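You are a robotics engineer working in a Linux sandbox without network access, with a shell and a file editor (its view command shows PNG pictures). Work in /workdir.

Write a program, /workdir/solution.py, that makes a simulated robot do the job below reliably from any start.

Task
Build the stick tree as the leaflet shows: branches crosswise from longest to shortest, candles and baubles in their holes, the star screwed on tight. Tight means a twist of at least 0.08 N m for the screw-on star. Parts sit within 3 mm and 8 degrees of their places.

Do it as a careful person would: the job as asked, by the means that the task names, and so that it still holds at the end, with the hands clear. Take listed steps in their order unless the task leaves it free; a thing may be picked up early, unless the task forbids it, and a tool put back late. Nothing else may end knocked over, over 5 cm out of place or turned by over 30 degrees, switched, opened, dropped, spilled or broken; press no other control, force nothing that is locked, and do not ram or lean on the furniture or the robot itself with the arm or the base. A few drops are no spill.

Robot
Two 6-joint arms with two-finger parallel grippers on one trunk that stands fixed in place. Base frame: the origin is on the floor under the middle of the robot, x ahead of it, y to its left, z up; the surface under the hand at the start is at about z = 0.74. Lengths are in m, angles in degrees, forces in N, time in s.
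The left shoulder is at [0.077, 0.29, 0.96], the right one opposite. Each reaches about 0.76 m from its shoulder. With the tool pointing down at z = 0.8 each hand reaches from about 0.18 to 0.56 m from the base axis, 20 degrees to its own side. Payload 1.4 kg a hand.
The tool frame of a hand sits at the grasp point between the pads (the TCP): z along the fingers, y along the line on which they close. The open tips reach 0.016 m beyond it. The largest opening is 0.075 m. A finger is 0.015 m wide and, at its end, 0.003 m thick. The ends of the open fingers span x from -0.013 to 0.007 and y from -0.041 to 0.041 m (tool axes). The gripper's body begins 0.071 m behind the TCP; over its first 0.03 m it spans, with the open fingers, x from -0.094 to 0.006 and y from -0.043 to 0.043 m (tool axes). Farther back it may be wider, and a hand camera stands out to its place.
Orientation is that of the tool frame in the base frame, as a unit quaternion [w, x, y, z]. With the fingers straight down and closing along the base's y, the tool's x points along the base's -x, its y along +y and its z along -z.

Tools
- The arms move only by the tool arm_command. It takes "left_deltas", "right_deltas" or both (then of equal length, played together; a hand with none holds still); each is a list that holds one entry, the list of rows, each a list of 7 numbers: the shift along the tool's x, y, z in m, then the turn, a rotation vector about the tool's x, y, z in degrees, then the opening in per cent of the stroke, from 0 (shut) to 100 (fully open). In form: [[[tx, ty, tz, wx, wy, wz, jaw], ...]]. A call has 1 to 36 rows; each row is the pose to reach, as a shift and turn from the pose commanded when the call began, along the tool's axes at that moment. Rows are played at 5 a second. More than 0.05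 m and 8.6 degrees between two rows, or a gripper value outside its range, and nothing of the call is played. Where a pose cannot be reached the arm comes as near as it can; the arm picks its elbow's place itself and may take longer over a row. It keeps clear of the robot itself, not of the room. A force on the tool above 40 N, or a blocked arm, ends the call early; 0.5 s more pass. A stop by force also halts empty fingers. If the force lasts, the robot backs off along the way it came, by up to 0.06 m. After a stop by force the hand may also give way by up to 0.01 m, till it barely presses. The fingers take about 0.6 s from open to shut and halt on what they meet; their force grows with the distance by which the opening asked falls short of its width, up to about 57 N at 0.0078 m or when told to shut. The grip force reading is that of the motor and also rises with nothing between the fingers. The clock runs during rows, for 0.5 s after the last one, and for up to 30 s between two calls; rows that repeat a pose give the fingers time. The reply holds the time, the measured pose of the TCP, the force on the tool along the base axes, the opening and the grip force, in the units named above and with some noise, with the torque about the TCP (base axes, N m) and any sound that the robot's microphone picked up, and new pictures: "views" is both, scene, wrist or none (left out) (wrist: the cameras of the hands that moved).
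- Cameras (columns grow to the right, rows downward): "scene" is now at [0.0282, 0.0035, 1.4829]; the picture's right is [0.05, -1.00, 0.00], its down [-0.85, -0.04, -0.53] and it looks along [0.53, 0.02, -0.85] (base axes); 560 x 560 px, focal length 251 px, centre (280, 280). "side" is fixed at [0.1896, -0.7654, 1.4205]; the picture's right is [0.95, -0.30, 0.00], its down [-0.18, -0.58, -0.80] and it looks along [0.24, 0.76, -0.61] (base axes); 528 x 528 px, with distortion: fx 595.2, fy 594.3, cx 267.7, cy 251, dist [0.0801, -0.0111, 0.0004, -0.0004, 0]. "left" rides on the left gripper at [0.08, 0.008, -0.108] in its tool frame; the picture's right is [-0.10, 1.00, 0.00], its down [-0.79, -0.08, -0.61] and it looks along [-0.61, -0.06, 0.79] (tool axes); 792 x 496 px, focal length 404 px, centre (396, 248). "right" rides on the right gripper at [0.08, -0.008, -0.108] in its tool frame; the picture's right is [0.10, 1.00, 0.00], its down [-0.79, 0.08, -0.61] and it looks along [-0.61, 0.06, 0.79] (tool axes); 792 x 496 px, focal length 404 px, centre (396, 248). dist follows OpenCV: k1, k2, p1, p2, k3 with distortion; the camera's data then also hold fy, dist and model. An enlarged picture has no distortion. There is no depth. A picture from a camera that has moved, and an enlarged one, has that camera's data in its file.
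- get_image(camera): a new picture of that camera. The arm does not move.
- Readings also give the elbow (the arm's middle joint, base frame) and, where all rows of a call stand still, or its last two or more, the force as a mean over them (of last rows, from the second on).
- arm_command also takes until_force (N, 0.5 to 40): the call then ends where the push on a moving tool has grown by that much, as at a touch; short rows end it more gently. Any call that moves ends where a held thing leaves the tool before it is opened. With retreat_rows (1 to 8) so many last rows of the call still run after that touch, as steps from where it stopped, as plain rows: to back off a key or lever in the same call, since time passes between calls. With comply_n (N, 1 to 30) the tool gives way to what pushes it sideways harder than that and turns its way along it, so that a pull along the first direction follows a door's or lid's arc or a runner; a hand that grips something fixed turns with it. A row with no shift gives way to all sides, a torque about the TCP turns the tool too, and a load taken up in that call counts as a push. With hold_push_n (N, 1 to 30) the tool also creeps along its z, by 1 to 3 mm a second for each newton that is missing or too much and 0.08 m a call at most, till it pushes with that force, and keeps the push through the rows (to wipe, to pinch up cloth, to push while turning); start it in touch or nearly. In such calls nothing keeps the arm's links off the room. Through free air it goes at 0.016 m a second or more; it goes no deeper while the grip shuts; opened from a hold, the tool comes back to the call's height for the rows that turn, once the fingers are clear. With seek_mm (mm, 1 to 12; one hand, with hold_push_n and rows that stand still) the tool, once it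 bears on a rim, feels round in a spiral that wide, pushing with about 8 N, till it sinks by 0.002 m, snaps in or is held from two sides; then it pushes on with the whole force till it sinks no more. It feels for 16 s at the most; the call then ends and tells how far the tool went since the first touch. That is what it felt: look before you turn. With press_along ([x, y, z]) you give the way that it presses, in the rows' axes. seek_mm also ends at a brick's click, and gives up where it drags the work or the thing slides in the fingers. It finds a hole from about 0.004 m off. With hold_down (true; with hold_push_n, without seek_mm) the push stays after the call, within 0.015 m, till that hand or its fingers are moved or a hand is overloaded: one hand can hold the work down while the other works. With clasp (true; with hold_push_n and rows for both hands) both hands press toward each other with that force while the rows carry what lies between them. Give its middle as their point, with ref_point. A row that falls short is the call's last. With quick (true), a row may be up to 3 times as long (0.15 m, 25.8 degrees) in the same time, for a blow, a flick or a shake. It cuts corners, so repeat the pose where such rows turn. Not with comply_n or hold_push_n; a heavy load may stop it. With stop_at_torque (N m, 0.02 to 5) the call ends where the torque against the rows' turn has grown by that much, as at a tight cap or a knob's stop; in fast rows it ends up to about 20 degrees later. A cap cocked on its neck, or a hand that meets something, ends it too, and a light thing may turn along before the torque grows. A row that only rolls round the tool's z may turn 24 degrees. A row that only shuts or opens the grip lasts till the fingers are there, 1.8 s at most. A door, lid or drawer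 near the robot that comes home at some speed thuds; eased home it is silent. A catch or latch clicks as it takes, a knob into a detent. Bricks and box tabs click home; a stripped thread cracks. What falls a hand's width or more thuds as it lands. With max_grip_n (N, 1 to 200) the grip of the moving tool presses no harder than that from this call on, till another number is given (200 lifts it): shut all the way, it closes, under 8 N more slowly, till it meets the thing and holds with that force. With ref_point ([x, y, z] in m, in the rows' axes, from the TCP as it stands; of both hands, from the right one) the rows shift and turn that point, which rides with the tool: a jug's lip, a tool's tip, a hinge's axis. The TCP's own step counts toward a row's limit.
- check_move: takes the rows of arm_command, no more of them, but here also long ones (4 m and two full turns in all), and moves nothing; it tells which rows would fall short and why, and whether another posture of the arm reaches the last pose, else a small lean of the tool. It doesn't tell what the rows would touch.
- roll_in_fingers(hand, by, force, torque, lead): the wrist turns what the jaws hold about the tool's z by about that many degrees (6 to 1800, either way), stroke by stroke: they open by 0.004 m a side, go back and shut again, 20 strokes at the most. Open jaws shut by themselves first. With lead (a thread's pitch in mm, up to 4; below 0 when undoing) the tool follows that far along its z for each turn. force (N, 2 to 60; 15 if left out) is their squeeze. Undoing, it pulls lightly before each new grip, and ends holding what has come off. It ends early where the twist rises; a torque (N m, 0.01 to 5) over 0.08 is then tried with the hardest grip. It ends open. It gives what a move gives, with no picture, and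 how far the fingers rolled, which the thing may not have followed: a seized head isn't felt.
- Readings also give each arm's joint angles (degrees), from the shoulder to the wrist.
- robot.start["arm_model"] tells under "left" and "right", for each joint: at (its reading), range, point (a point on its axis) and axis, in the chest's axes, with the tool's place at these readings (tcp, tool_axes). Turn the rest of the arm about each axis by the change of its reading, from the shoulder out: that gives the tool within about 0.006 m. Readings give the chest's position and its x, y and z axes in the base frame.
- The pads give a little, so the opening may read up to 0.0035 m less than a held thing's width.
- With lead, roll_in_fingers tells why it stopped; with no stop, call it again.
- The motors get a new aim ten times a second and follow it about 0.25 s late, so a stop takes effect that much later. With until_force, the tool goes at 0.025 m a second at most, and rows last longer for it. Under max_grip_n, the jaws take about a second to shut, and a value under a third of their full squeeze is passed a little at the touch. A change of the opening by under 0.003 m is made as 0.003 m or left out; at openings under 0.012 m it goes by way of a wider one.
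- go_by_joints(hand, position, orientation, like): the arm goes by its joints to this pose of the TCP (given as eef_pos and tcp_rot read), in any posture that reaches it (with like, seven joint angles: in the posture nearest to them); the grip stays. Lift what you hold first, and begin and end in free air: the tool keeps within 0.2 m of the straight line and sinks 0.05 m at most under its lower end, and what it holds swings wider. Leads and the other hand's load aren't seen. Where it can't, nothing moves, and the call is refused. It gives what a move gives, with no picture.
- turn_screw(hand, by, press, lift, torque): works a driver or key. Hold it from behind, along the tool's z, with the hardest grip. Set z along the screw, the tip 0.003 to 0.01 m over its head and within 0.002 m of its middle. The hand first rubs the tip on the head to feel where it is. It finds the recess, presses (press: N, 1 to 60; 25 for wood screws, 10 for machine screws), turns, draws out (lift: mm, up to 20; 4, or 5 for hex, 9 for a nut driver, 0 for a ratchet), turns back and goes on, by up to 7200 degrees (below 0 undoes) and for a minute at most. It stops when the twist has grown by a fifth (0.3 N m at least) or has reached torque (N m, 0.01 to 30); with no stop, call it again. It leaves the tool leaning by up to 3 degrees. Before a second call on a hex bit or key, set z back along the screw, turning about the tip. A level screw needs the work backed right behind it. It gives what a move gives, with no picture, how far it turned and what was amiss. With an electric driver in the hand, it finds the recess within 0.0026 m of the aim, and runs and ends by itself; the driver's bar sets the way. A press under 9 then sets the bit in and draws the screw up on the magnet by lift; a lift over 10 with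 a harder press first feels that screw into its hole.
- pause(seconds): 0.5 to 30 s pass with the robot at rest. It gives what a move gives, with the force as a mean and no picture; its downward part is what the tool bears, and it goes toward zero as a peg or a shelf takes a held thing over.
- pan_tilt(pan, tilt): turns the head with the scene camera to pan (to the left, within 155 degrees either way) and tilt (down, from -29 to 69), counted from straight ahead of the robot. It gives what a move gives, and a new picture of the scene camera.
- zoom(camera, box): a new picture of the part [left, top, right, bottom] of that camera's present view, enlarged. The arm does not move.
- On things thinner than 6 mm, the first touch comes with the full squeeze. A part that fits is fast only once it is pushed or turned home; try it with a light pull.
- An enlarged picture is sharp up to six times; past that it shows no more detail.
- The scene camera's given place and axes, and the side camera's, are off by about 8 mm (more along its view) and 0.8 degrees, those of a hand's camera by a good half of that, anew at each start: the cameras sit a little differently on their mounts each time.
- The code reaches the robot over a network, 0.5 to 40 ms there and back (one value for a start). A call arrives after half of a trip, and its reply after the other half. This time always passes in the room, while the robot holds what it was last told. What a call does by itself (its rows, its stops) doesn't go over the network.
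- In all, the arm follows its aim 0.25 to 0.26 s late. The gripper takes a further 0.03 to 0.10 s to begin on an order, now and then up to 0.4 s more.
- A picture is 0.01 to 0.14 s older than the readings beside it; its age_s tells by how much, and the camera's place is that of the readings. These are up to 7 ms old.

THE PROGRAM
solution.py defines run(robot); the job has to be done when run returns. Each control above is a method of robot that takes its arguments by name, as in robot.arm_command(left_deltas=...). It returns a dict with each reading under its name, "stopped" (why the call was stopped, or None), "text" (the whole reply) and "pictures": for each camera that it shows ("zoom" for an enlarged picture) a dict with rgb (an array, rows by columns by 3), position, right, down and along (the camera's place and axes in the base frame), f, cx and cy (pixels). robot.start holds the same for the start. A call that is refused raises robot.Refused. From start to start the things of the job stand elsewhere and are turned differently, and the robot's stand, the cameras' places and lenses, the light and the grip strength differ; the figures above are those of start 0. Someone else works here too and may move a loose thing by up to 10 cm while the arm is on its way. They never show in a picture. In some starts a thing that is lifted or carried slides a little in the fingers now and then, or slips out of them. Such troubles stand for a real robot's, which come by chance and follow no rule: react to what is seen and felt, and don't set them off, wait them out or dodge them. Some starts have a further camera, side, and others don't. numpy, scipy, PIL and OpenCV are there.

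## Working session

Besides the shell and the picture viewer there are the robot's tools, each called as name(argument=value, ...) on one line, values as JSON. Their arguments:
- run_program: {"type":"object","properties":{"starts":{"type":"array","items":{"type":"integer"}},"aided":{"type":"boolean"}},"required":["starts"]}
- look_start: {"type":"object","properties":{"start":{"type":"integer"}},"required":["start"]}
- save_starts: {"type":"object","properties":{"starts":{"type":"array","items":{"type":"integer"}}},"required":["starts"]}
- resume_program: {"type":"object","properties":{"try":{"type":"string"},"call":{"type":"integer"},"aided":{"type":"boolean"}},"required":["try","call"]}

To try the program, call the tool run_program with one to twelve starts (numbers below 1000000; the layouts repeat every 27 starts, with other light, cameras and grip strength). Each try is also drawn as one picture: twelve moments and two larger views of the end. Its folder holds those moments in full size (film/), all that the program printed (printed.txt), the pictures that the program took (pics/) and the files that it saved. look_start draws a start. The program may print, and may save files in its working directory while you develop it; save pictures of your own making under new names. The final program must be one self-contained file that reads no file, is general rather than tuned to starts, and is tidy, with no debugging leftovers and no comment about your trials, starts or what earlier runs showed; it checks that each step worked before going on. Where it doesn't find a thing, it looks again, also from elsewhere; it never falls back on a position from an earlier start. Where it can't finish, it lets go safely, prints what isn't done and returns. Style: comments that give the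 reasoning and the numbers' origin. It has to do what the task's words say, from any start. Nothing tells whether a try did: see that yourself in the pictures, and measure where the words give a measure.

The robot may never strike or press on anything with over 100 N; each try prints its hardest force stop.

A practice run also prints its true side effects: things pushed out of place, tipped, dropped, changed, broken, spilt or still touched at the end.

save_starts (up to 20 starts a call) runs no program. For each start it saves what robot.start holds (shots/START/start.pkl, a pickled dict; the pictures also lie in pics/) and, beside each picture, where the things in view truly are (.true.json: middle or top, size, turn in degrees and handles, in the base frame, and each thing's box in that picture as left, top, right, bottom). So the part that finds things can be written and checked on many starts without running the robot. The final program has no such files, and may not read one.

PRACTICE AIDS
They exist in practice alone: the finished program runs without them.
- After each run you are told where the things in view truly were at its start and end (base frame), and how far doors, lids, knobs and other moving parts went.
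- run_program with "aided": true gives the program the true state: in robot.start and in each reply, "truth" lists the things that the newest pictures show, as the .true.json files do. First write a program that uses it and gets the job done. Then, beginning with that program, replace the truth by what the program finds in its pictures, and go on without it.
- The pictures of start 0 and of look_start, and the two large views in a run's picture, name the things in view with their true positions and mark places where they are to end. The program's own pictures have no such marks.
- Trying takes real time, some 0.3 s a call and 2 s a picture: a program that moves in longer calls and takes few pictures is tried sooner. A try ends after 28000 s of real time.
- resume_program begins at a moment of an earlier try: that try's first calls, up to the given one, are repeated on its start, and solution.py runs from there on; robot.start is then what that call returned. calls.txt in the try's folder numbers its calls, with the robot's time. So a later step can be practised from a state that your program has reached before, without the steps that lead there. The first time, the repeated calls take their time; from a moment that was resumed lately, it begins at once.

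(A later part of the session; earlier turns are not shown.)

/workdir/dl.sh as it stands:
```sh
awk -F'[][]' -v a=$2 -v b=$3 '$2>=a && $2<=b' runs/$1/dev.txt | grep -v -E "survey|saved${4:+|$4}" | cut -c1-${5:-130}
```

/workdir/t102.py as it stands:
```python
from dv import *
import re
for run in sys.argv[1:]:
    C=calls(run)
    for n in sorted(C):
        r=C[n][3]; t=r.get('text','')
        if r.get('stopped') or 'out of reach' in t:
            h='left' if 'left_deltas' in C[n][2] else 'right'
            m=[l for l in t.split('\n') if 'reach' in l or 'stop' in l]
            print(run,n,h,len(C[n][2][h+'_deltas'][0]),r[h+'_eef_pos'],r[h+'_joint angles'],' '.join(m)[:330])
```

```bash
cd /workdir && sed -n '/^class Bench/,$p' src/survey.py; sed -n '/^def fit(/,$p' src/fit.py
```

```text
class Bench:
    """All that is known of the table: what is fixed, the loose parts and the parts that are built in."""

    def __init__(self, frame):
        self.frame = frame
        self.fixed = fixtures(frame)
        self.room = [surroundings(frame), robot_stand()]
        self.foot = part("foot", frame.copy(), None)
        self.loose, self.built, self.phantoms = [], [], []  # phantoms looked like parts, but not from close by
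        # With their margin, ways through free air keep over the height of a lying part, in case one is not known.
        self.carpet = Thing(Shape().box((1.2, 3.0), -0.3, 0.014, (0.385, 0)), frame)

    def things(self, but=()):
        return [t for t in self.fixed + [self.foot] + self.built + self.loose if not any(t is b for b in but)]

    def floor(self, p):
        """The height of the board or table under a point."""
        x, y, _ = apply(inv(self.frame), p)
        return BOARD_TOP if -0.170 < x < 0.149 and abs(y) < 0.4 else BOARD_TOP - BOARD_HEIGHT

    def tops(self):
        """The heights of all that a part may have dropped onto, from the top down, and a test for such a place."""
        things = [self.room[0], self.foot] + self.fixed[1:] + [t for t in self.built if t.name.startswith("branch")]
        heights = [-BOARD_HEIGHT, 0, RACK_HEIGHT, PLATE_HEIGHT] + [SOCKET_TOP + (i + 1) * BRANCH_HEIGHT for i in range(len(things) - 5)]
        solids = Solids(things)
        return [BOARD_TOP + h for h in heights[::-1]], lambda p, top: 0 < solids.gap(specks((*p[:2], top + 0.005))) < 0.008

    def on_floor(self, view, uv, height):
        """Where a sight line is `height` above the first top that it meets."""
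        tops, bears = self.tops()
        return view.on_level(uv, next((top for top in tops if bears(view.on_level(uv, top + 0.008), top)), tops[-1]) + height)

    def keep_up(self, thing):
        """A view from afar may put a part some millimetres into the board or the table."""
        points = apply(thing.T, np.vstack(thing.shape.corners))
        depth = -Solids(self.fixed[3:4] + self.room[:1]).gap(specks(points))
        thing.T = shifted(thing.T, max(0, depth - 0.0005) * UP)

    def on_table(self, p):
        x, y, _ = apply(inv(self.frame), p)
        return -0.26 < x < 0.45 and abs(y) < 0.58

    def rack_holes(self):
        """Each hole's rack, and the pose of an ornament in it."""
        return [(rack, rack.T @ pose(None, (0, y, RACK_HEIGHT - STEM_LENGTH)))
                for rack in self.fixed if rack.name == "rack" for y in RACK_HOLES]

    def unexplained(self, view, mask, least, covers, grounds=("board",)):
        """Patches in a mask, of at least `least` square metres, that no known thing but the `grounds` accounts for."""
        found = []
        for pixels in patches(mask & ~silhouettes(view, [t for t in self.things() if not t.name.startswith(grounds)], 2), 12):
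            p = self.on_floor(view, pixels.mean(0), 0.01)
            area = len(pixels) * (np.linalg.norm(p - view.camera.p) / view.f) ** 2
            ahead = (p - view.camera.p) @ view.camera.T[:3, 2] > 0
            if ahead and area > least and self.on_table(p) and not hidden(view.camera.p, p[None], covers, 0)[0]:
                found.append((pixels, area))
        return found

    def branch_guesses(self, view, names, covers):
        """For each square hole in green, and each green patch, the branches that could lie there."""
        for pixels, _ in self.unexplained(view, paint_match(view.soft, "green") > 0.5, 4e-4, covers):
            mask = np.zeros(view.rgb.shape[:2], np.uint8)
            mask[pixels[:, 1], pixels[:, 0]] = 1
            filled = np.zeros_like(mask)
            cv2.drawContours(filled, cv2.findContours(mask, cv2.RETR_EXTERNAL, cv2.CHAIN_APPROX_SIMPLE)[0], -1, 1, -1)
            scale = view.f / np.linalg.norm(view.on_level(pixels.mean(0), BOARD_TOP) - view.camera.p)
            dark = (filled > 0) & (view.soft[..., 1] < 0.5 * np.percentile(view.soft[mask > 0, 1], 70))
            holes = [h.mean(0) for h in patches(dark, 6e-5 * scale ** 2) if np.ptp(h, axis=0).max() < 0.024 * scale]
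            for seed, height in [(h, BRANCH_HEIGHT) for h in holes] + [(pixels.mean(0), 0.013)]:
                # Its heading is the one along which a strip stays green farthest to both sides.
                p = view.on_level(seed, BOARD_TOP + height)
                yaws, steps = np.radians(np.arange(0, 180, 1.5)), np.arange(-0.14, 0.1401, 0.002)
                along = np.column_stack([np.cos(yaws), np.sin(yaws), 0 * yaws])[:, None, None]
                strip = p + along * steps[:, None, None] + np.cross(UP, along) * np.array([-0.009, 0.009])[:, None]
                uv = np.clip(np.rint(view.project(strip)[0]).astype(int), 0, view.size - 1)
                green = filled[uv[..., 1], uv[..., 0]].all(2)
                reach = np.array([side[:, len(steps) // 2:].cumprod(1).sum(1) for side in (green, green[:, ::-1])])
                best = np.flatnonzero(reach.sum(0) >= reach.sum(0).max() - 2)
                yaw = np.degrees(np.angle(np.exp(2j * yaws[best]).sum()) / 2)
                lengths = 0.004 * reach[:, best].max(1) - 0.006
                rolls = (0,) if height == BRANCH_HEIGHT else (0, np.pi / 2)
                yield [part(name, pose(rot_z(yaw) @ rot([roll, 0, 0]), (*p[:2], BOARD_TOP + 0.009)))
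                       for name in names for roll in rolls if abs(SHAPES[name].length - lengths).min() < 0.02]

    def postures(self, bauble):
        """Baubles whose ball is on the sight line along which this one's was found, by tilt, heading and floor.
        One stands on its stem, leans its ball on something, or lies with the stem any way round: on the floor,
        or in the air, as the ball is not quite round."""
        eye, ball, props = bauble.found_from, apply(bauble.T, BALL_CENTRE * UP), Solids(self.things([bauble]))
        found, near, (tops, bears) = {}, 0.003 * np.array([(1, 1, 0), (-1, -1, 0)]), self.tops()
        ways = (0, 360, BALL_CENTRE), (35, 20, 0.0195), (55, 15, 0.015), (75, 12, BALL_RADIUS), (112, 15, 0.009), (158, 45, 0.009)
        for (tilt, step, height), floor in itertools.product(ways, tops):
            p = eye + (ball - eye) * (floor + height - eye[2]) / (ball[2] - eye[2])
            leans = 0 < tilt < 75
            if props.gap(specks(p)) < BALL_RADIUS + 0.003 if leans else any(bears(at, floor) for at in p + near):
                for yaw in range(0, 360, step):
                    T = pose(rot_z(yaw) @ rot([0, np.radians(tilt), 0]), p) @ pose(None, -BALL_CENTRE * UP)
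                    if not leans or any(bears(at, floor) for at in T[:3, 3] + near):
                        found[tilt, yaw, floor] = part("bauble", T, FOUND_LYING if tilt else FOUND_STANDING)
        return found

    def weigh_postures(self, view, bauble, covers):
        """One view may show neither a bauble's thin stem nor how high its ball is, so the views vote on its posture."""
        guesses, others = self.postures(bauble), self.things([bauble]) + covers
        millimetre, votes = 0.001 * view.f / np.linalg.norm(bauble.p - view.camera.p), {}
        for key, guess in guesses.items():
            trace = Trace(view, guess, others, 3 + int(3 * millimetre), 2 * millimetre)
            # Stray edges give a share of about 0.2.
            votes[key] = trace.n and (trace.best_shift(1 + int(millimetre))[1] - 0.2) * trace.weight.sum()
        if max(votes.values(), default=0) > 3:
            # Most baubles stand, on the board or the table, and a shadow may pass for a stem.
            bauble.votes = {key: 0.9 * bauble.votes.get(key, 0) + votes[key] + 6 * guess.T[2, 2] - 4 * (key[2] > BOARD_TOP)
                            for key, guess in guesses.items()}
            best = guesses[max(votes, key=bauble.votes.get)]
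            if best.T[:3, 2] @ bauble.T[:3, 2] < 0.95 or gap(best.T, bauble.T)[0] > 0.006:
                bauble.score = agreement(fit([(view, best)], others, 0.003, (2, 1.2), 4))
                bauble.T, bauble.doubt = best.T, afresh(best)

    def guesses(self, view, kind, names, covers):
        """Groups of poses, each group for one place where a part of this kind may be."""
        yellow = view.soft[..., :2].min(2) - view.soft[..., 2]
        if kind in ORNAMENTS:
            yield from ([part(kind, T, SEATED)] for _, T in self.rack_holes())
        if kind == "branch":
            yield from self.branch_guesses(view, names, covers)
        elif kind == "rod":
            yield [part(kind, self.fixed[0].T.copy(), SEATED)]
        elif kind == "lying rod":
            for mask in stands_out(view, yellow, 12), stands_out(view, 255 - view.soft[..., 1], 25):  # its top, and its shade
                for pixels, _ in self.unexplained(view, mask, 6e-4, covers):
                    points = view.on_level(pixels, self.on_floor(view, pixels.mean(0), ROD_WIDTH / 2)[2])
                    _, spread, axes = np.linalg.svd(np.cov(points.T))
                    if 0.03 ** 2 < spread[0] < 0.08 ** 2 and spread[1] < 0.01 ** 2:
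                        yield [part("rod", pose(rot_z(heading(along)) @ LYING, points.mean(0) - back * along))
                               for along in (axes[0], -axes[0]) for back in np.arange(0.06, 0.15, 0.008)]
        elif kind == "lying candle":
            grey = 255 * view.soft.min(2) / (view.soft.max(2) + 20)
            for pixels, area in self.unexplained(view, stands_out(view, grey, 30), 1.5e-4, covers, ("board", "branch", "foot", "rack")):
                p, turns = self.on_floor(view, pixels.mean(0), CANDLE_WIDTH / 2), [rot_z(yaw) @ LYING for yaw in range(0, 360, 10)]
                if area < 9e-4:
                    yield [part("candle", pose(R, p - 0.031 * R[:, 2])) for R in turns]
        elif kind == "bauble":
            for pixels, area in self.unexplained(view, paint_match(view.soft, "red") > 0.5, 0.4e-4, covers, ("board", "branch")):
                if area < 6e-4:
                    bauble = part("bauble", pose(None, self.on_floor(view, pixels.mean(0), BALL_CENTRE) - BALL_CENTRE * UP))
                    fit([(view, bauble)], self.things() + covers, 0.007, (2, 1.2), 4)
                    bauble.found_from = view.camera.p
                    self.weigh_postures(view, bauble, covers)
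                    yield [bauble]
        elif kind == "star":
            # In bright light the star is as pale as the wood, but always yellower than what is round it.
            for pixels, area in self.unexplained(view, stands_out(view, yellow, 22), 4e-4, covers):
                p = self.on_floor(view, pixels.mean(0), 0.010) - 0.004 * UP
                turns = [rot_z(yaw) @ LYING @ rot_z(90) for yaw in range(0, 360, 12)]
                if area < 25e-4:
                    yield [part(kind, pose(R, p - 0.032 * R[:, 2])) for R in turns]

    def find_tree(self, view, covers, least=0.002):
        """Follow the foot, with all that is built on it, if it has gone farther than `least`. Returns the fit's score."""
        tries = []
        for search, turn in ((0.004, 0), (0.004, -8), (0.03, 0), (0.03, -25), (0.03, 25), (0.11, 0)):
            move = turned(np.eye(4), np.radians(turn) * UP, self.foot.p)
            foot = part("foot", move @ self.foot.T, ((search, search, 0.0001), (0.02, 0.02, 5)))
            riders = [Thing(t.shape, move @ t.T, carrier=foot) for t in self.built]
            tries.append((agreement(fit([(view, foot)], riders + self.fixed + covers, search, (5, 3, 2, 1.2), 5)), foot.T))
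            if tries[-1][0] > 0.7:
                break
        score, T = max(tries, key=lambda t: t[0])
        far, turn = gap(T, self.foot.T)
        if score > 0.45 and max(far, turn / 1000) > least:  # a degree moves its edges by a millimetre
            for thing in self.built:
                thing.T, thing.doubt = T @ inv(self.foot.T) @ thing.T, TOUCHED
            self.foot.T, self.foot.doubt = T, SLID
        return score

    def look_over(self, view, wanted, covers):
        """Bring the parts up to date from a view. `wanted` names all that should lie about."""
        self.find_tree(view, covers)
        for thing in list(self.loose):
            trace, = fit([(view, thing.copy(NUDGED))], self.things([thing]) + covers, 0, (1.5,), 5)
            if trace.n > 0.4 * trace.expected > 0 and trace.agreement() < (0.45 if thing.name == "bauble" else 0.7):
                self.loose.remove(thing)
        self.find_parts(view, wanted, covers, 0.45)

    def find_parts(self, view, wanted, covers, least):
        """Add those of the wanted parts that a view shows with a score of at least `least`."""
        for kind in ("branch", "star", "rod", "candle", "bauble", "lying rod", "lying candle"):
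            for _ in range(2):  # a part that lies against another shows better once that one is known
                missing = [name for name in self.missing(wanted) if name.startswith(kind.split()[-1])]
                groups = self.guesses(view, kind, sorted(set(missing)), covers) if missing else ()
                found = [best_fit([view], group, self.things() + covers, 0.004, 4) for group in groups if group]
                for thing, score in sorted(found, key=lambda f: self.doubted(f[0]) - f[1]):
                    enough = 0.8 if self.doubted(thing) else 0.7 if "lying" in kind else least
                    if score > enough and thing.name in missing and not self.taken(thing):
                        thing.score = score
                        self.keep_up(thing)
                        self.loose.append(thing)
                        missing.remove(thing.name)

    def find_again(self, view, thing, covers):
        """Take a loose part to where a view shows one of its name, if it does."""
        wanted = [t.name for t in self.loose]
        self.loose.remove(thing)
        self.find_parts(view, wanted, covers, 0.65)
        if not self.missing(wanted):
            vars(thing).update(vars(self.loose.pop()))
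        self.loose.append(thing)

    def doubted(self, thing):
        return any(t.name == thing.name and gap(t.T, thing.T)[0] < 0.03 for t in self.phantoms)

    def missing(self, wanted):
        return list((Counter(wanted) - Counter(t.name for t in self.loose)).elements())

    def taken(self, thing):
        """Whether another part already fills this one's middle."""
        middle = specks(apply(thing.T, thing.shape.beads[:, :3].mean(0)))
        return bool(self.loose + self.built) and Solids(self.loose + self.built).gap(middle) < 0.001
def fit(pairs, others=(), search=0.0, rounds=(4, 2, 1.2), spacing=7):
    """Move the things and cameras that have a doubt until the edges lie on the pictures' colour steps.

    `pairs` are (view, thing); `search` (m; None: as the doubts allow) is how far each may be off at first, and
    `rounds` the pixels within which a step is sought after that. All that moved gets its remaining
    `covariance`. Returns the traces."""
    things = list({id(t): t for _, t in pairs}.values())
    blockers = things + [o for o in others if not any(o is t for t in things)]
    free = list({id(x): x for v, t in pairs for x in (v.camera, t, t.carrier) if x and x.doubt is not None}.values())
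    slot = {id(x): slice(6 * i, 6 * i + 6) for i, x in enumerate(free)}
    prior = {id(x): x.T.copy() for x in free}
    stiffness = [np.linalg.inv(doubt_matrix(x.doubt)) for x in free]
    traces, H = [], np.eye(6 * len(free))
    for turn, width in enumerate(rounds):
        traces = []
        for view, thing in pairs:
            wide = 0 if turn else leeway(view, thing) if search is None else search
            trace = Trace(view, thing, blockers, int(2.5 * width) + 2 + view.pixels(wide, thing.p), spacing)
            if trace.n:
                trace.pick(width, trace.best_shift(int(width))[0] if wide else (0, 0))
            traces.append(trace)
        for inner in range(5 if free else 0):
            H, g = np.zeros((6 * len(free),) * 2), np.zeros(6 * len(free))
            for x, K in zip(free, stiffness):
                s = slot[id(x)]
                H[s, s] += K
                g[s] += K @ difference(x.T, prior[id(x)])
            for trace in traces:
                camera, carrier = trace.view.camera, trace.thing.carrier
                movers = [(trace.thing, 1)] + ([] if carrier is camera else [(carrier, 1), (camera, -1)])
                movers = [(x, sign) for x, sign in movers if id(x) in slot]
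                if not trace.n or not movers:
                    continue
                miss, rate, points = trace.misfit()
                scale = max(0.5 * width, 0.6) if inner > 1 else max(width, np.median(abs(miss)))
                # Neighbouring points share their errors, so each counts as good to 1 px only.
                w = trace.trust / (1 + (miss / scale) ** 2)
                J = np.hstack([sign * np.hstack([rate, cross(points - x.p, rate)]) for x, sign in movers])
                index = np.r_[tuple(slot[id(x)] for x, _ in movers)]
                H[np.ix_(index, index)] += J.T @ (J * w[:, None])
                g[index] += J.T @ (w * miss)
            move = -np.linalg.solve(H, g)
            for x in free:
                old, x.T = x.T, displaced(x.T, move[slot[id(x)]])
                for rider in (t for t in blockers if t.carrier is x):
                    rider.T = x.T @ inv(old) @ rider.T
                    if id(rider) in prior:
                        prior[id(rider)] = x.T @ inv(old) @ prior[id(rider)]
    covariance = np.linalg.inv(H)
    for x in free:
        x.covariance = covariance[slot[id(x)], slot[id(x)]]
    return traces
```

```bash
cd /workdir && export OMP_NUM_THREADS=1 && sh dl.sh 030_start40 147 160 "line up|settle|   held" 150 | uniq | head -24; echo; sh dl.sh 030_start33 560 660 "line up|settle|   held|travel" 150 | head -40; echo; sh dl.sh 030_start34 540 550 "line up|settle|   held" 150; python t102.py $(ls -d runs/030_* | sed 's/runs\///') | cut -c1-230
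```

```text
[147] pick branch 2 score 0.99 seen 79 moved 0.0003 0.1 up 1.00
[149] pick branch 2 score 0.91 seen 79 moved 0.0001 0.3 up 1.00
[151] at grip [-0.6 -1.1  1.1] opening 0.0443 asked 0.044
[152] gripped 0.0273 0.028
[154] lifted 0.99 59 grip off [-0.5 -0.5 -1.1  8.3 -1.8  5.4]
[154] TROUBLE no free way for the left arm
[157] travel left 78 rows, miss [-2.1 -0.3  1.4] [ 0.17 -0.48 -0.16  0.25 -0.07 -0.23] branch 2

[560] tip [ 0.  -0.3  7.1] scores 0.93 0.93 carrier [-3. -1.] 88.2
[565] left bauble 0.97 32 [-0.  -0.4  0.2 -6.7  0.6 -8.1] foot [ 0.3  0.   0.1 -0.3  0.1 -0.5]
[565] shift star right [0.303 0.033 0.757] [ 0.329 -0.308  0.757] 
[569] pick star score 1.00 seen 76 moved 0.0010 2.3 up -0.00
[571] pick star score 0.98 seen 86 moved 0.0001 0.1 up -0.00
[573] at grip [0.4 0.3 0.5] opening 0.0633 asked 0.0628
[574] gripped 0.0535 0.0548
[576] lifted 0.98 94 grip off [ -0.8  -0.7   0.3 -10.2 -26.9  23.9]
[576] TROUBLE the star sits badly in the fingers
[592] carried star score 0.81 slid 0.0036 0.7 cost 2.3 play 0.008 hands 2
[597] put down star score 1.00 off 0.0015 2.0 
[597] fetch star 17 right cost 8.8 play 0.008 0.004 hold [ -5. -14.  27.] [-0.15  0.97 -0.21]
[600] pick star score 0.94 seen 74 moved 0.0010 0.6 up -0.02
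[602] pick star score 0.95 seen 113 moved 0.0002 0.4 up -0.02
[604] at grip [ 0.3 -0.5 -0.6] opening 0.0703 asked 0.0708
[605] gripped 0.0535 0.0548
[606] TROUBLE the star slipped out of the fingers
[613] fetch star 17 right cost 9.7 play 0.004 0.004 hold [ -5. -14.  27.] [-0.15  0.97 -0.21]
[615] pick star score 0.95 seen 85 moved 0.0031 0.6 up -0.03
[617] pick star score 0.92 seen 111 moved 0.0002 0.5 up -0.02
[620] at grip [ 0.1 -0.1  0. ] opening 0.063 asked 0.0628
[621] gripped 0.0535 0.0548
[623] lifted 0.92 131 grip off [-1.   0.6  2.5  8.5  7.4  7.6]
[628] carried star score 0.86 slid 0.0021 0.3 cost 4.0 play 0.004 hands 2
[643] tip [-0.1  0.3  6.2] scores 0.86 0.97 carrier [-8. -2.] -1.2
[650] left star 0.86 162 [    0.8    -0.4     6.     12.6   -39.2 -2076.3] foot [ -0.7   0.4   0.1  -0.3   0.1 -13.5]
[656] stroke 1 height 5.59 score 0.86 foot 0.96 88 [-0.5  1.4] yaw -0.1 top [-1.6  0.3] tq [0.0]

[544] left bauble 0.97 31 [-0.2 -0.4  0.2 -3.1  7.7 -6.6] foot [ 0.2  0.1  0.1  0.2 -0.  -0.5]
[544] fetch star 17 right cost 9.4 play 0.008 0.008 hold [ -0. -15.  44.] [ 0.    0.94 -0.34]
[545] travel left 24 rows, miss [-0.6  0.3 -1.3] [ 0.21  0.11 -0.21 -0.08 -0.12 -0.21] None
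[546] TROUBLE stopped in row 27 (right hand): the arm was blocked (arm near the robot's body); the commanded pose is now the measured one
[550] travel right 32 rows, miss [ 5.2 -2.2 -9.3] [-1.23  2.55  0.32 -0.67  2.1   1.22] None
030_start33 606 right 7 [0.3588, -0.3574, 0.8069] [7.1, 21.7, 0.0, 127.7, 32.1, 108.4, -91.3] stopped in row 6 (right hand): the held thing left the tool; the commanded pose is now the measured one
030_start34 546 right 30 [0.2564, 0.043, 0.8291] [67.2, 48.6, 0.0, 73.0, 65.9, 97.8, -36.2] stops so far: 1 stopped in row 27 (right hand): the arm was blocked (arm near the robot's body); the commanded pose is now the measured on
030_start40 587 right 21 [0.1714, -0.2605, 0.9479] [37.2, -33.5, 0.0, 135.2, 76.9, 88.9, -63.1] right hand out of reach, approached as far as the arm can: row 19 (row 19: the arm would meet the robot's body; short by 0.008 m and 5
030_start40 664 right 21 [0.1714, -0.2601, 0.9481] [37.4, -33.6, 0.0, 135.2, 76.8, 88.9, -62.8] right hand out of reach, approached as far as the arm can: row 19 (row 19: the arm would meet the robot's body; short by 0.007 m and 5
030_start40 743 right 21 [0.1708, -0.2612, 0.9486] [37.1, -33.8, 0.0, 135.1, 77.1, 88.9, -63.0] right hand out of reach, approached as far as the arm can: row 19 (row 19: the arm would meet the robot's body; short by 0.008 m and 5
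030_start41 250 right 7 [0.4472, -0.2992, 0.7994] [-8.0, 42.4, 0.0, 90.0, 57.7, 56.8, -97.8] stopped in row 6 (right hand): the held thing left the tool; the commanded pose is now the measured one
030_start48 602 left 15 [0.199, 0.254, 0.9584] [-5.8, -55.2, 0.0, 144.0, 60.8, 60.2, -37.0] left hand out of reach, approached as far as the arm can: row 13 (row 13: the arm would meet the robot's body; short by 0.012 m and 4.0 de
030_start53 70 left 11 [0.2311, 0.3052, 0.9782] [0.7, -45.4, 0.0, 135.8, 56.7, 90.7, -6.9] left hand out of reach, approached as far as the arm can: row 6 (row 6: the arm would meet the robot's body; short by 0.012 m and 4.0 degre
```

```bash
cd /workdir && export OMP_NUM_THREADS=1 && cat src/arm.py | sed -n '/^class Arm/,$p'; sed -n '/^def find_way/,$p' src/body.py; sh dl.sh 030_start40 157 1000 "line up|settle|   held|travel|pick|at grip|gripped|lowered|tip |lifted|stroke|step" 130 | head -70
```

```text
class Arm:
    """One arm: its motors' angles, and the model that tells from them where the hand truly is."""

    def __init__(self, hand, start):
        self.hand = hand
        self.read = read_angles(start, hand)
        self.aim, self.adrift = self.read.copy(), True  # the commanded angles, and whether they are only roughly known
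        self.lash = np.zeros(6)  # -1 to 1: the side of its backlash at which each joint lies
        self.lag, self.lag_doubt = LAG_MEAN.copy(), np.diag(LAG_SPREAD ** 2)
        self.opening = self.jaw = FULL_OPENING  # as measured and as commanded
        self.camera_mount = self.told_mount = inv(read_pose(start, hand)) @ told_pose(start["pictures"][hand])
        self.model, self.doubt = MODEL_MEAN.copy(), MODEL_DOUBT
        self.shoulder = np.array([SHOULDER_X, SIDE[hand] * SHOULDER_Y, SHOULDER_Z])
        self.body_margin = 0.006  # the robot keeps its commands 5 mm off its body
        self.held = self.grip = None  # a part in the fingers, and its pose in the tool's frame
        self.adopt()

    def adopt(self):
        frame, mount = self.model[FRAME], self.model[MOUNT]
        self.base = shifted(turned(np.eye(4), frame[3:], self.shoulder), frame[:3])
        self.from_base = inv(self.base)
        self.mount = self.camera_mount @ pose(rot(mount[3:]), mount[:3])

    def shares(self, read):
        """Each joint's share of the model's BASE terms, and its change with them."""
        J = jacobian(self.hand, read)
        rates = np.linalg.solve(J.T @ J + 0.005 ** 2 * np.eye(6), J.T @ spread_at(forward(self.hand, read)[:3, 3] - self.shoulder))
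        shares = rates @ self.model[BASE]
        most = abs(shares).argmax()
        if abs(shares[most]) < MOST_SHARE:
            return shares, rates
        scale = MOST_SHARE / abs(shares[most])
        return scale * shares, scale * (rates - np.outer(shares, rates[most]) / shares[most])

    def error(self, read, lash=0.0):
        return (self.model[OFFSET] + self.model[SAG] * weight_on_joints(self.hand, read) + self.model[LASH] * lash
                + self.model[LOCAL] + self.shares(read)[0])

    @property
    def q(self):
        """The true joint angles; all plans are made in these."""
        return self.read + self.error(self.read, self.lash)

    def motors(self, q, rounds=5):
        read = q - self.model[OFFSET]
        for _ in range(rounds):
            read = q - self.error(read)
        return read

    def lag_terms(self, going, q, step):
        weight, speed = weight_on_joints(self.hand, q), np.minimum(np.degrees(abs(step)), 3)
        terms = going, going * abs(weight), going * speed, 1, weight, going > 0, going < 0
        return np.hstack([np.diag(term * np.ones(6)) for term in terms])

    def lead(self, going, q, step=0.0):
        """How far the command has to lead each joint to move it down (-1) or up (1), or to let it rest (0)."""
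        lead = self.lag_terms(going, q, step) @ self.lag
        if self.held:
            T, points, axes = chain(self.hand, q)
            centre = apply(T @ self.grip, self.held.shape.bounds[0])
            lead += 9.81 * DENSITY * self.held.shape.volume * cross(axes, centre - points)[:, 2] / STIFFNESS
        return lead

    def scatter(self, q):
        """The covariance with which the joints' commands land."""
        spread = np.linalg.pinv(jacobian(self.hand, q), 0.01) * SCATTER
        return spread @ spread.T + np.radians(0.05) ** 2 * np.eye(6)

    def learn_lag(self, going, way, step):
        """A Kalman step from where the joints came to rest after a way through free air, `way` radians long."""
        keep = np.ones(len(self.lag))
        keep[NEARBY] = math.exp(-0.03 - way)
        self.lag *= keep
        self.lag_doubt = np.outer(keep, keep) * self.lag_doubt + np.diag((1 - keep ** 2) * LAG_SPREAD ** 2)
        q, moving = self.read, going != 0
        H = self.lag_terms(going, q, step)[moving]
        news = (self.aim - self.read - self.lead(going, q, step))[moving]
        spread = H @ self.lag_doubt @ H.T + self.scatter(q)[np.ix_(moving, moving)]
        if news @ np.linalg.solve(spread, news) < 40:  # else the hand has met something
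            gain = self.lag_doubt @ H.T @ np.linalg.inv(spread)
            self.lag, self.lag_doubt = self.lag + gain @ news, self.lag_doubt - gain @ H @ self.lag_doubt

    def tool(self, q=None):
        return self.base @ forward(self.hand, self.q if q is None else q)

    def solve(self, T):
        return inverse(self.hand, self.from_base @ T)

    def solve_near(self, T, point=(0, 0, 0)):
        """At the end of the arm's reach the tool leans about one of its points; each degree gains up to 3 mm."""
        axis = unit(cross(T[:3, 2], T[:3, 3] - self.shoulder))
        for lean in np.radians(np.arange(0, 4.1, 0.5)):
            q = self.solve(turned(T, lean * axis, apply(T, point)))
            if q is not None and min(elbow_bend(q), elbow_bend(self.motors(q, 1))) > 15:
                break
        return q

    def spare(self, read):
        """How much closer (m) to the robot's body the hand may be commanded."""
        return gap_to_body(moved_beads(forward(self.hand, read), hand_beads(self.hand, 0.035))) - self.body_margin

    def room(self, q):
        """Degrees left to the nearest joint limit, or like figures for the robot's body: its last 8 mm count as 4 to 3."""
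        if q is None:
            return -90.0
        room = room_in_joints(q - self.model[OFFSET])
        if room > -5 and (room < 15 or forward(self.hand, q)[0, 3] < BODY_CORNER[0] + 0.22):
            read = self.motors(q, 1)
            spare = 1000 * self.spare(read)
            room = min(room_in_joints(read), elbow_bend(q) - 12, max(spare - 4, 3 + spare / 8), 3 + spare)
        return room

    def carried(self, opening=None, held=True):
        """The beads of the hand, and of what it holds, in the tool's frame."""
        beads = hand_beads(self.hand, self.opening if opening is None else opening)
        return np.vstack([beads, moved_beads(self.grip, self.held.shape.beads)]) if held and self.held else beads

    def beads(self, q=None, carried=None):
        return moved_beads(self.base, arm_beads(self.hand, self.q if q is None else q,
                                                self.carried() if carried is None else carried))

    def berth(self, q=None, carried=None):
        """The beads that the other arm keeps off. The robot's own check takes the links for some 25 mm thicker."""
        beads = self.beads(q, carried)
        beads[:, 3] += np.minimum(0.004 + 0.1 * np.linalg.norm(beads[:, :3] - self.tool(q)[:3, 3], axis=1), 0.027)
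        return beads

    def moved(self, path, read):
        """Follow the backlash along the way that the motors went, and let the local terms fade."""
        for a, b in zip([self.read] + path, path + [read]):
            self.lash = np.clip(self.lash - (b - a) / np.minimum(self.model[LASH], -2e-4), -1, 1)
        keep = np.ones(len(self.model))
        keep[LOCAL] = math.exp(-0.03 * bool(path) - 3 * abs(read - self.read).max())
        self.read, self.model, self.doubt = read, keep * self.model, np.outer(keep, keep) * self.doubt
        loose = 0.05 * self.shares(read)[0]
        self.doubt[LOCAL, LOCAL] += (1 - keep.min() ** 2) * (MODEL_DOUBT[LOCAL, LOCAL] + np.outer(loose, loose))

    def camera_terms(self):
        """The camera's pose, its change with the model's terms, and the spread that the model leaves."""
        q = self.q
        tool = self.tool(q)
        T = tool @ self.mount
        joints = spread_at(T[:3, 3] - tool[:3, 3]) @ jacobian(self.hand, q)
        H = np.hstack([joints, joints * weight_on_joints(self.hand, self.read), joints * self.lash, joints,
                       joints @ self.shares(self.read)[1], np.kron(np.eye(2), T[:3, :3]), spread_at(T[:3, 3] - self.shoulder)])
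        return T, H, 3e-4 ** 2 * joints @ joints.T + np.diag([1e-4 ** 2] * 3 + [2e-4 ** 2] * 3)

    def camera(self):
        T, H, rest = self.camera_terms()
        return Thing(None, T, H @ self.doubt @ H.T + rest, self.hand)

    @property
    def unsure(self):
        """How far (m) a point near the hand may be from where the model has it."""
        return math.sqrt(np.diag(self.camera().doubt) @ np.repeat((1, 0.2 ** 2), 3))

    def learn(self, camera):
        """A Kalman step from a fitted camera. The fit began with this model's doubt, which is taken out again."""
        T, H, rest = self.camera_terms()
        before = H @ self.doubt @ H.T + rest
        gain = self.doubt @ H.T @ np.linalg.inv(before)
        self.model = self.model + gain @ difference(camera.T, T)
        self.doubt = self.doubt - gain @ (before - camera.covariance) @ gain.T
        self.adopt()
def find_way(arm, carried, goal, solids, margin, tries, rng):
    """Joint angles from the arm's own to the goal whose straight links keep `margin` from the solids, or None.
    Two trees grow toward each other, from near the direct line outward; then corners are cut."""
    start = arm.q
    ends = [(beads, solids.gap(beads)) for beads in (arm.beads(start, carried), arm.beads(goal, carried))]
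    least_room = min(4, arm.room(start) - 0.4, arm.room(goal) - 0.4)

    def room(q):
        """The gap beyond what is asked. An end that lies closer than the margin has to be left at a slope."""
        beads = arm.beads(q, carried)
        need = min([margin] + [g - 0.003 + 0.2 * abs(beads - b).max() for b, g in ends])
        return solids.gap(beads) - need if arm.room(q) >= least_room else -1.0

    def reach(a, b):
        """The share of the way from a to b that is free."""
        length, s = max(abs(b - a) @ (0.6, 0.6, 0.5, 0.3, 0.25, 0.15), 1e-6), 0.0
        step = 0.004
        while s < 1:
            ahead = min(1.0, s + step / length)
            spare = room(a + ahead * (b - a))
            if spare < 0:
                return s
            s, step = ahead, max(0.006, spare)
        return 1.0

    def escape(q):
        """Out of a tight place, as under a branch, the tool does best to go straight and mostly level."""
        ways, gaps = [[q]], [solids.gap(arm.beads(q, carried))]
        for attempt in range(tries // 2):
            way = ways[rng.integers(len(ways)) if attempt % 2 else np.argmax(gaps)]
            aim = arm.solve(shifted(arm.tool(way[-1]), 0.04 * rng.normal(size=3) * (1, 1, 2 * rng.random() ** 2)))
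            if max(gaps) < margin + 0.025 and aim is not None and reach(way[-1], aim) == 1:
                ways.append(way + [aim])
                gaps.append(solids.gap(arm.beads(aim, carried)))
        return ways[np.argmax(gaps)]

    if reach(start, goal) == 1:
        return [start, goal]
    trees = [[escape(start)], [escape(goal)]]
    for attempt in range(tries):
        aim = start + rng.random() * (goal - start) + rng.normal(size=6) * min(0.15 + attempt / 150, 0.9)
        aim[1] -= 0.1
        ways = []
        for tree in trees if attempt % 2 else trees[::-1]:
            near = min(tree, key=lambda way: abs(way[-1] - aim).sum())
            share = reach(near[-1], aim)
            if share < 0.15:
                break
            aim = near[-1] + (share if share == 1 else 0.8 * share) * (aim - near[-1])
            tree.append(near + [aim])
            ways.append(tree[-1])
        if len(ways) == 2 and np.allclose(ways[0][-1], ways[1][-1]):
            first, second = ways if attempt % 2 else ways[::-1]
            way = first + second[-2::-1]
            for _ in range(40):
                i, j = np.sort(rng.integers(0, len(way) - 1, 2))
                a, b = (way[k] + rng.choice([0, rng.random(), 1]) * (way[k + 1] - way[k]) for k in (i, j))
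                if i < j and reach(a, b) == 1:
                    way = way[:i + 1] + [a, b] + way[j + 1:]
                    way = [q for k, q in enumerate(way) if k == 0 or abs(q - way[k - 1]).max() > 1e-9]
            return way
    return None
[171] carried branch 2 score 0.99 slid 0.0002 0.2 cost 3.8 play 0.004 hands 2
[176] put down branch 2 score 0.71 off 0.0041 0.6 
[179] examine branch 2 [0.322 0.197 0.759] 0.99 110 up 1.00 False
[179] fetch branch 2 2 left cost 4.3 play 0.004 0.008 hold [-54.   0.   7.] [ 0.67  0.   -0.74]
[193] carried branch 2 score 0.89 slid 0.0010 0.2 cost 1.4 play 0.008 hands 2
[207] left branch 2 1.00 102 [ 0.1 -0.4 -0.1  4.9 -0.3 -0.9] foot [ 0.6 -0.7  0.1 -0.1  0.   1.4]
[207] fetch branch 3 3 left cost 3.8 play 0.008 0.008 hold [-54.   0.   7.] [ 0.67  0.   -0.74]
[222] carried branch 3 score 0.97 slid 0.0014 0.4 cost 1.3 play 0.008 hands 2
[237] left branch 3 0.98 88 [-0.4 -0.8 -0.3 -2.1  1.7 -1. ] foot [ 0.6 -0.7  0.1 -0.1  0.   1.4]
[237] fetch branch 4 4 left cost 4.6 play 0.008 0.008 hold [-39.   0.  15.] [ 0.67  0.   -0.74]
[252] carried branch 4 score 0.98 slid 0.0009 0.1 cost 1.4 play 0.008 hands 2
[267] left branch 4 0.99 68 [-1.3 -1.6 -0.   6.8  1.6 -5.1] foot [ 0.5 -0.   0.1 -0.1  0.1  8.3]
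[267] fetch branch 5 5 right cost 10.0 play 0.004 0.008 hold [57.  0.  8.] [ 0.57  0.   -0.82]
[283] carried branch 5 score 1.00 slid 0.0004 0.7 cost 5.8 play 0.008 hands 2
[301] left branch 5 0.89 146 [-0.4 -1.  -0.4  3.1  0.1  2.6] foot [ 0.5 -0.   0.1 -0.1  0.1  8.3]
[301] fetch branch 6 6 right cost 3.5 play 0.008 0.008 hold [-38.   0.   8.] [ 0.57  0.   -0.82]
[317] carried branch 6 score 0.95 slid 0.0008 0.2 cost 1.1 play 0.008 hands 2
[331] left branch 6 0.99 93 [-0.7 -0.1 -0.3 -0.6 -0.9 -2. ] foot [ 0.8  0.2  0.1 -0.1  0.1 12. ]
[331] fetch branch 7 7 right cost 3.2 play 0.008 0.008 hold [-38.   0.   8.] [ 0.57  0.   -0.82]
[346] carried branch 7 score 0.98 slid 0.0010 0.5 cost 1.1 play 0.008 hands 2
[358] left branch 7 0.92 214 [-1.1  0.5 -0.2  2.8  3.6  5.6] foot [ 0.5 -0.7  0.1 -0.2  0.1  1.3]
[358] shift branch 8 right [ 0.265 -0.007  0.759] [ 0.359 -0.243  0.759] 
[376] carried branch 8 score 0.97 slid 0.0004 1.6 cost 1.0 play 0.008 hands 2
[381] put down branch 8 score 1.00 off 0.0005 1.2 
[381] fetch branch 8 8 right cost 4.1 play 0.008 0.008 hold [-15.   0.  16.] [ 0.57  0.   -0.82]
[396] carried branch 8 score 0.98 slid 0.0009 0.7 cost 1.1 play 0.008 hands 2
[408] left branch 8 1.00 137 [-1.4 -0.5 -0.1 -3.2  0.6 -2.6] foot [ 0.6 -0.1  0.2 -0.2  0.1  5.3]
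[408] fetch candle 9 right cost 5.5 play 0.008 0.002 hold [-9.  0. 53.] [ 0.64  0.   -0.77]
[422] carried candle score 0.98 slid 0.0008 0.1 cost 3.8 play 0.0006 hands 2
[433] left candle 0.90 63 [ 0.   0.1  0.4 -2.2 -0.4 -0.1] foot [ 0.7 -0.6  0.2 -0.1  0.1 -7.9]
[433] fetch candle 10 left cost 3.1 play 0.008 0.008 hold [-9.  0. 53.] [ 0.64  0.   -0.77]
[448] carried candle score 0.94 slid 0.0008 0.8 cost 1.4 play 0.008 hands 2
[459] left candle 0.87 68 [-0.2  0.1  0.2 13.5  6.2 -2. ] foot [ 0.8  0.2  0.1 -0.2  0.1 -2.1]
[459] fetch candle 11 left cost 2.2 play 0.008 0.008 hold [-6.  0. 40.] [ 0.64  0.   -0.77]
[473] carried candle score 0.96 slid 0.0004 0.7 cost 1.5 play 0.008 hands 2
[484] left candle 0.98 71 [  0.3   0.3   0.1   3.4 -18.4 -12.2] foot [ 0.3  0.1  0.1 -0.2  0.1  2.9]
[484] fetch candle 12 right cost 3.0 play 0.008 0.008 hold [-9.  0. 53.] [ 0.64  0.   -0.77]
[498] carried candle score 0.98 slid 0.0008 0.1 cost 1.2 play 0.008 hands 2
[513] left candle 0.96 68 [ -0.1   0.1   0.3  -0.6 -15.7  -5.1] foot [ 0.5 -0.5  0.  -0.2  0.  -5. ]
[518] try seat 13
[520] confirm bauble 0.00 17 [ 1.1  1.4  0.2 12.2 -2.1 -2.8]
[523] confirm bauble 0.25 12 [ 1.2 -0.5  0.4 -4.5 -3.1  0.5]
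[526] confirm bauble 0.14 14 [ -0.3  -0.6  -0.1 -21.    0.9  -3.7]
[527] try seat 14
[529] confirm bauble 0.26 18 [-0.  -0.4 -0.  10.5 -1.4  1.5]
[532] confirm bauble 0.00 17 [ -0.2   2.    0.1   1.9   3.  -13. ]
[535] confirm bauble 0.00 11 [-0.1 -1.1 -0.6 -6.4 -8.3 14.6]
[536] try seat 15
[538] confirm bauble 0.17 18 [ -0.5  -2.7  -1.1 -16.4 -11.8  20.6]
[541] confirm bauble 0.00 16 [-2.4 -0.5 -0.2 -0.1 -2.3 25.3]
[544] confirm bauble 0.23 16 [  2.8   0.7  -0.3  -5.4   1.4 -15.7]
[545] try seat 16
[547] confirm bauble 0.11 18 [ -1.5  -1.1   0.5 -13.2  -4.2 -10.5]
[550] confirm bauble 0.00 16 [-0.   0.5 -1.2 19.2 11.5 -2.5]
[553] confirm bauble 0.00 15 [  0.2  -0.3   0.1   0.6 -10.8   2.3]
[556] search right [ 0.4   -0.08   0.759] 40 of 334 ['bauble']
[558] search right [ 0.48  -0.     0.759] 20 of 294 ['bauble']
[560] search right [ 0.44  -0.08   0.759] 2 of 274 ['bauble']
[563] search left [0.4   0.08  0.759] 23 of 272 ['bauble']
[566] search right [ 0.36  -0.16   0.759] 27 of 249 ['bauble']
[569] search left [0.4   0.16  0.759] 25 of 222 ['bauble']
[571] search left [0.28  0.16  0.759] 13 of 197 ['bauble']
[574] search right [ 0.28  -0.2    0.759] 17 of 184 ['bauble']
[577] search left [0.36  0.24  0.759] 13 of 167 ['bauble']
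[580] search right [ 0.16  -0.12   0.759] 1 of 154 ['bauble']
[582] search right [ 0.16  -0.16   0.759] 1 of 153 ['bauble']
[585] search left [0.4   0.28  0.759] 24 of 152 ['bauble']
[587] TROUBLE an arm fell short
[597] try seat 13
[599] confirm bauble 0.08 20 [ -0.4  -0.9  -0.    3.9   5.1 -13.1]
```

```bash
cd /workdir && export OMP_NUM_THREADS=1 && sed -n '1,/^def find_way/p' src/body.py; grep -n "BODY_CORNER\|JOINT_LOW\|JOINT_HIGH" src/kin.py; sed -n '/^def room_in_joints/,/^$/p' src/kin.py;  sh dl.sh 030_start40 600 1000 "line up|settle|   held|travel|pick|at grip|gripped|lowered|tip |lifted|stroke|step|confirm|try seat|\['bauble'\]|carried" 130 | head -30
```

```text
# ---------------------------------------------------------------- room for the arms
# An arm is a string of beads (x, y, z, radius), measured from pictures that one hand took of the other.

FULL_OPENING = 0.075
BODY_CORNER = np.array([0.16, 0.431, 0.85])  # of the box that the robot keeps its commands out of, as check_move tells it


def finger_beads():
    """One finger with its pad at y = 0. Rows: tool z, least and most x, thickness."""
    rows = ((0.0142, -0.009, 0.005, 0.0036), (0.009, -0.014, 0.0055, 0.004), (0.003, -0.019, 0.006, 0.0046),
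            (-0.003, -0.024, 0.006, 0.0056), (-0.010, -0.030, 0.0065, 0.0075), (-0.019, -0.037, 0.007, 0.011),
            (-0.030, -0.050, 0.008, 0.015), (-0.046, -0.096, 0.009, 0.021))
    return np.array([(x, t / 2, z, t / 2) for z, low, high, t in rows
                     for x in np.linspace(low + t / 2, high - t / 2, int((high - low) / max(t, 0.0055)) + 1)])


def palm_beads(hand):
    beads = [(x, y, -0.070, 0.015) for x in np.linspace(-0.083, -0.011, 4) for y in np.linspace(-0.033, 0.033, 4)]
    beads += [(-0.044, 0, z, 0.033) for z in (-0.1, -0.125, -0.15, -0.175)] + [(-0.078, 0, -0.1, 0.02)]
    beads += [(x, 0.004 * SIDE[hand], -0.118, 0.013) for x in np.linspace(0, 0.06, 5)]
    return np.array(beads + [(0.083, 0.008 * SIDE[hand], -0.115, 0.019)])


FINGER = finger_beads()
PALM = {hand: palm_beads(hand) for hand in HANDS}


def moved_beads(T, beads):
    return np.column_stack([beads[:, :3] @ T[:3, :3].T + T[:3, 3], beads[:, 3]])


def specks(points):
    """Points as beads with no size."""
    return np.pad(np.atleast_2d(points), ((0, 0), (0, 1)))


def hand_beads(hand, opening):
    """Both fingers and the gripper's body, in the tool's frame."""
    finger = FINGER + (0, opening / 2, 0, 0)
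    return np.vstack([finger, finger * (1, -1, 1, 1), PALM[hand]])


def gap_to_body(beads):
    beyond = np.maximum(abs(beads[:, :3]) - BODY_CORNER, 0)
    return float((np.linalg.norm(beyond, axis=1) - beads[:, 3]).min())


def link_weights():
    """The links' beads as mixtures of shoulder, elbow, forearm's root, wrist, hand's root and the motor that
    stands out from there, with their radii."""
    spans = ((0, 1, 6, 0.042), (1, 2, 2, 0.05), (2, 3, 7, 0.04), (3, 4, 2, 0.045), (4, 5, 3, 0.036))
    rows = [(np.eye(6)[a] * (1 - s) + np.eye(6)[b] * s, r) for a, b, n, r in spans for s in np.linspace(0, 1, n)]
    return np.array([w for w, _ in rows[1:]]), np.array([r for _, r in rows[1:]])


LINK_MIX, LINK_RADII = link_weights()


def arm_beads(hand, q, carried):
    """The whole arm at joint angles q; `carried` are the beads that ride in the tool's frame."""
    T, points, axes = chain(hand, q)
    root = points[2] + rot(axes[1] * (q[1] - q[2]))[:, 2] * FOREARM[1]
    knots = np.array([points[1], points[2], root, points[3], points[4], points[4] + 0.068 * axes[4]])
    return np.vstack([np.column_stack([LINK_MIX @ knots, LINK_RADII]), moved_beads(T, carried)])


class Solids:
    """Things to keep off, and the beads of another arm, for quick measures of the gap to them."""

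    def __init__(self, things, beads=None):
        rows = [(inv(t.T @ T), half, radius) for t in things for T, half, radius in t.shape.solids]
        self.turn = np.hstack([T[:3, :3].T for T, _, _ in rows])
        self.shift = np.hstack([T[:3, 3] for T, _, _ in rows])
        self.half, self.radius = np.hstack([half for _, half, _ in rows]), np.array([r for _, _, r in rows])
        self.beads = beads

    def gaps(self, beads):
        """For each bead, the distance to the nearest solid; below 0 inside one."""
        out = abs(beads[:, :3] @ self.turn + self.shift) - self.half
        x, y, z = out[:, 0::3], out[:, 1::3], out[:, 2::3]
        far = np.sqrt(np.maximum(x, 0) ** 2 + np.maximum(y, 0) ** 2 + np.maximum(z, 0) ** 2)
        far = (far + np.minimum(np.maximum(np.maximum(x, y), z), 0) - self.radius).min(1)
        if self.beads is not None:
            far = np.minimum(far, (cdist(beads[:, :3], self.beads[:, :3]) - self.beads[:, 3]).min(1))
        return far - beads[:, 3]

    def gap(self, beads):
        return float(self.gaps(beads).min())


class Cover:
    """Beads as something that hides what lies behind them from a camera."""

    def __init__(self, beads, margin=0.0015, carrier=None):
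        self.beads, self.margin, self.carrier = beads, margin, carrier
        self.T, self.shape, self.bounds = np.eye(4), self, (np.zeros(3), np.inf)

    def hides(self, eye, points, margin):
        centres = self.beads[:, :3] - eye
        apart = np.linalg.norm(centres, axis=1)
        keep = apart > self.beads[:, 3] + 0.03  # a hand's camera is not hidden by its own mount
        sight = points - eye
        length = np.linalg.norm(sight, axis=1, keepdims=True)
        along = sight / length @ centres[keep].T
        reach = np.clip(along, 0, length)
        return (apart[keep] ** 2 - 2 * along * reach + reach ** 2 < (self.beads[keep, 3] + margin) ** 2).any(1)


def find_way(arm, carried, goal, solids, margin, tries, rng):
100:JOINT_LOW = np.radians([-148, -88, -85, -178, -88, -118])
101:JOINT_HIGH = np.radians([148, 118, 88, -2, 88, 118])
161:    return min(math.degrees(np.minimum(q - JOINT_LOW, JOINT_HIGH - q).min()), elbow_bend(q) - 12)
def room_in_joints(q):
    """Degrees left to the nearest joint limit; below 0 out of reach. Within 12 degrees of straight the
    elbow has only 3 mm of reach in hand, so that counts as its limit."""
    if q is None:
        return -90.0
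    return min(math.degrees(np.minimum(q - JOINT_LOW, JOINT_HIGH - q).min()), elbow_bend(q) - 12)

[664] TROUBLE an arm fell short
[743] TROUBLE an arm fell short
[801] search right [ 0.4   -0.16   0.759] 23 of 228 []
[803] examine bauble [ 0.523 -0.371  0.749] 0.89 19 up 1.00 False
[806] examine bauble [0.392 0.275 0.749] 1.00 18 up 1.00 False
[808] examine bauble [0.348 0.25  0.749] 1.00 18 up 1.00 False
[811] examine bauble [ 0.499 -0.281  0.751] 0.75 24 up 0.82 True
[815] examine bauble [ 0.495 -0.269  0.749] 0.97 25 up 1.00 True
[818] examine bauble [ 0.496 -0.27   0.749] 0.95 20 up 1.00 True
[819] fetch bauble 13 right cost 6.1 play 0.008 0.004 hold [-6. -0. 32.] [ 0.54  0.   -0.84]
[848] left bauble 0.88 26 [-0.1  0.8 -0.1 -0.9 -2.1  1.8] foot [ 0.3  0.2  0.  -0.2  0.1  4.8]
[848] fetch bauble 14 left cost 2.4 play 0.008 0.008 hold [-8.  0. 29.] [ 0.64  0.   -0.77]
[874] left bauble 0.93 29 [-0.2  0.3  0.1  9.6  2.1  9.7] foot [ 0.5 -0.4  0.1 -0.2  0.1  2.8]
[874] fetch bauble 15 left cost 2.5 play 0.008 0.008 hold [-8.  0. 29.] [ 0.64  0.   -0.77]
[901] left bauble 0.96 29 [  0.4  -0.1  -0.1  -0.1 -15.8   6.3] foot [ 5.1 -1.9  0.1 -0.2  0.1  2.8]
[901] fetch bauble 16 right cost 2.7 play 0.008 0.008 hold [-8.  0. 29.] [ 0.64  0.   -0.77]
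[936] left bauble 1.00 29 [ -0.2  -0.2  -0.1  -2.2 -11.8   2.3] foot [ 0.9  0.9  0.1 -0.2  0.1  1.4]
[936] fetch star 17 right cost 5.6 play 0.004 0.008 hold [ -0. -15.  46.] [ 0.    0.87 -0.5 ]
```

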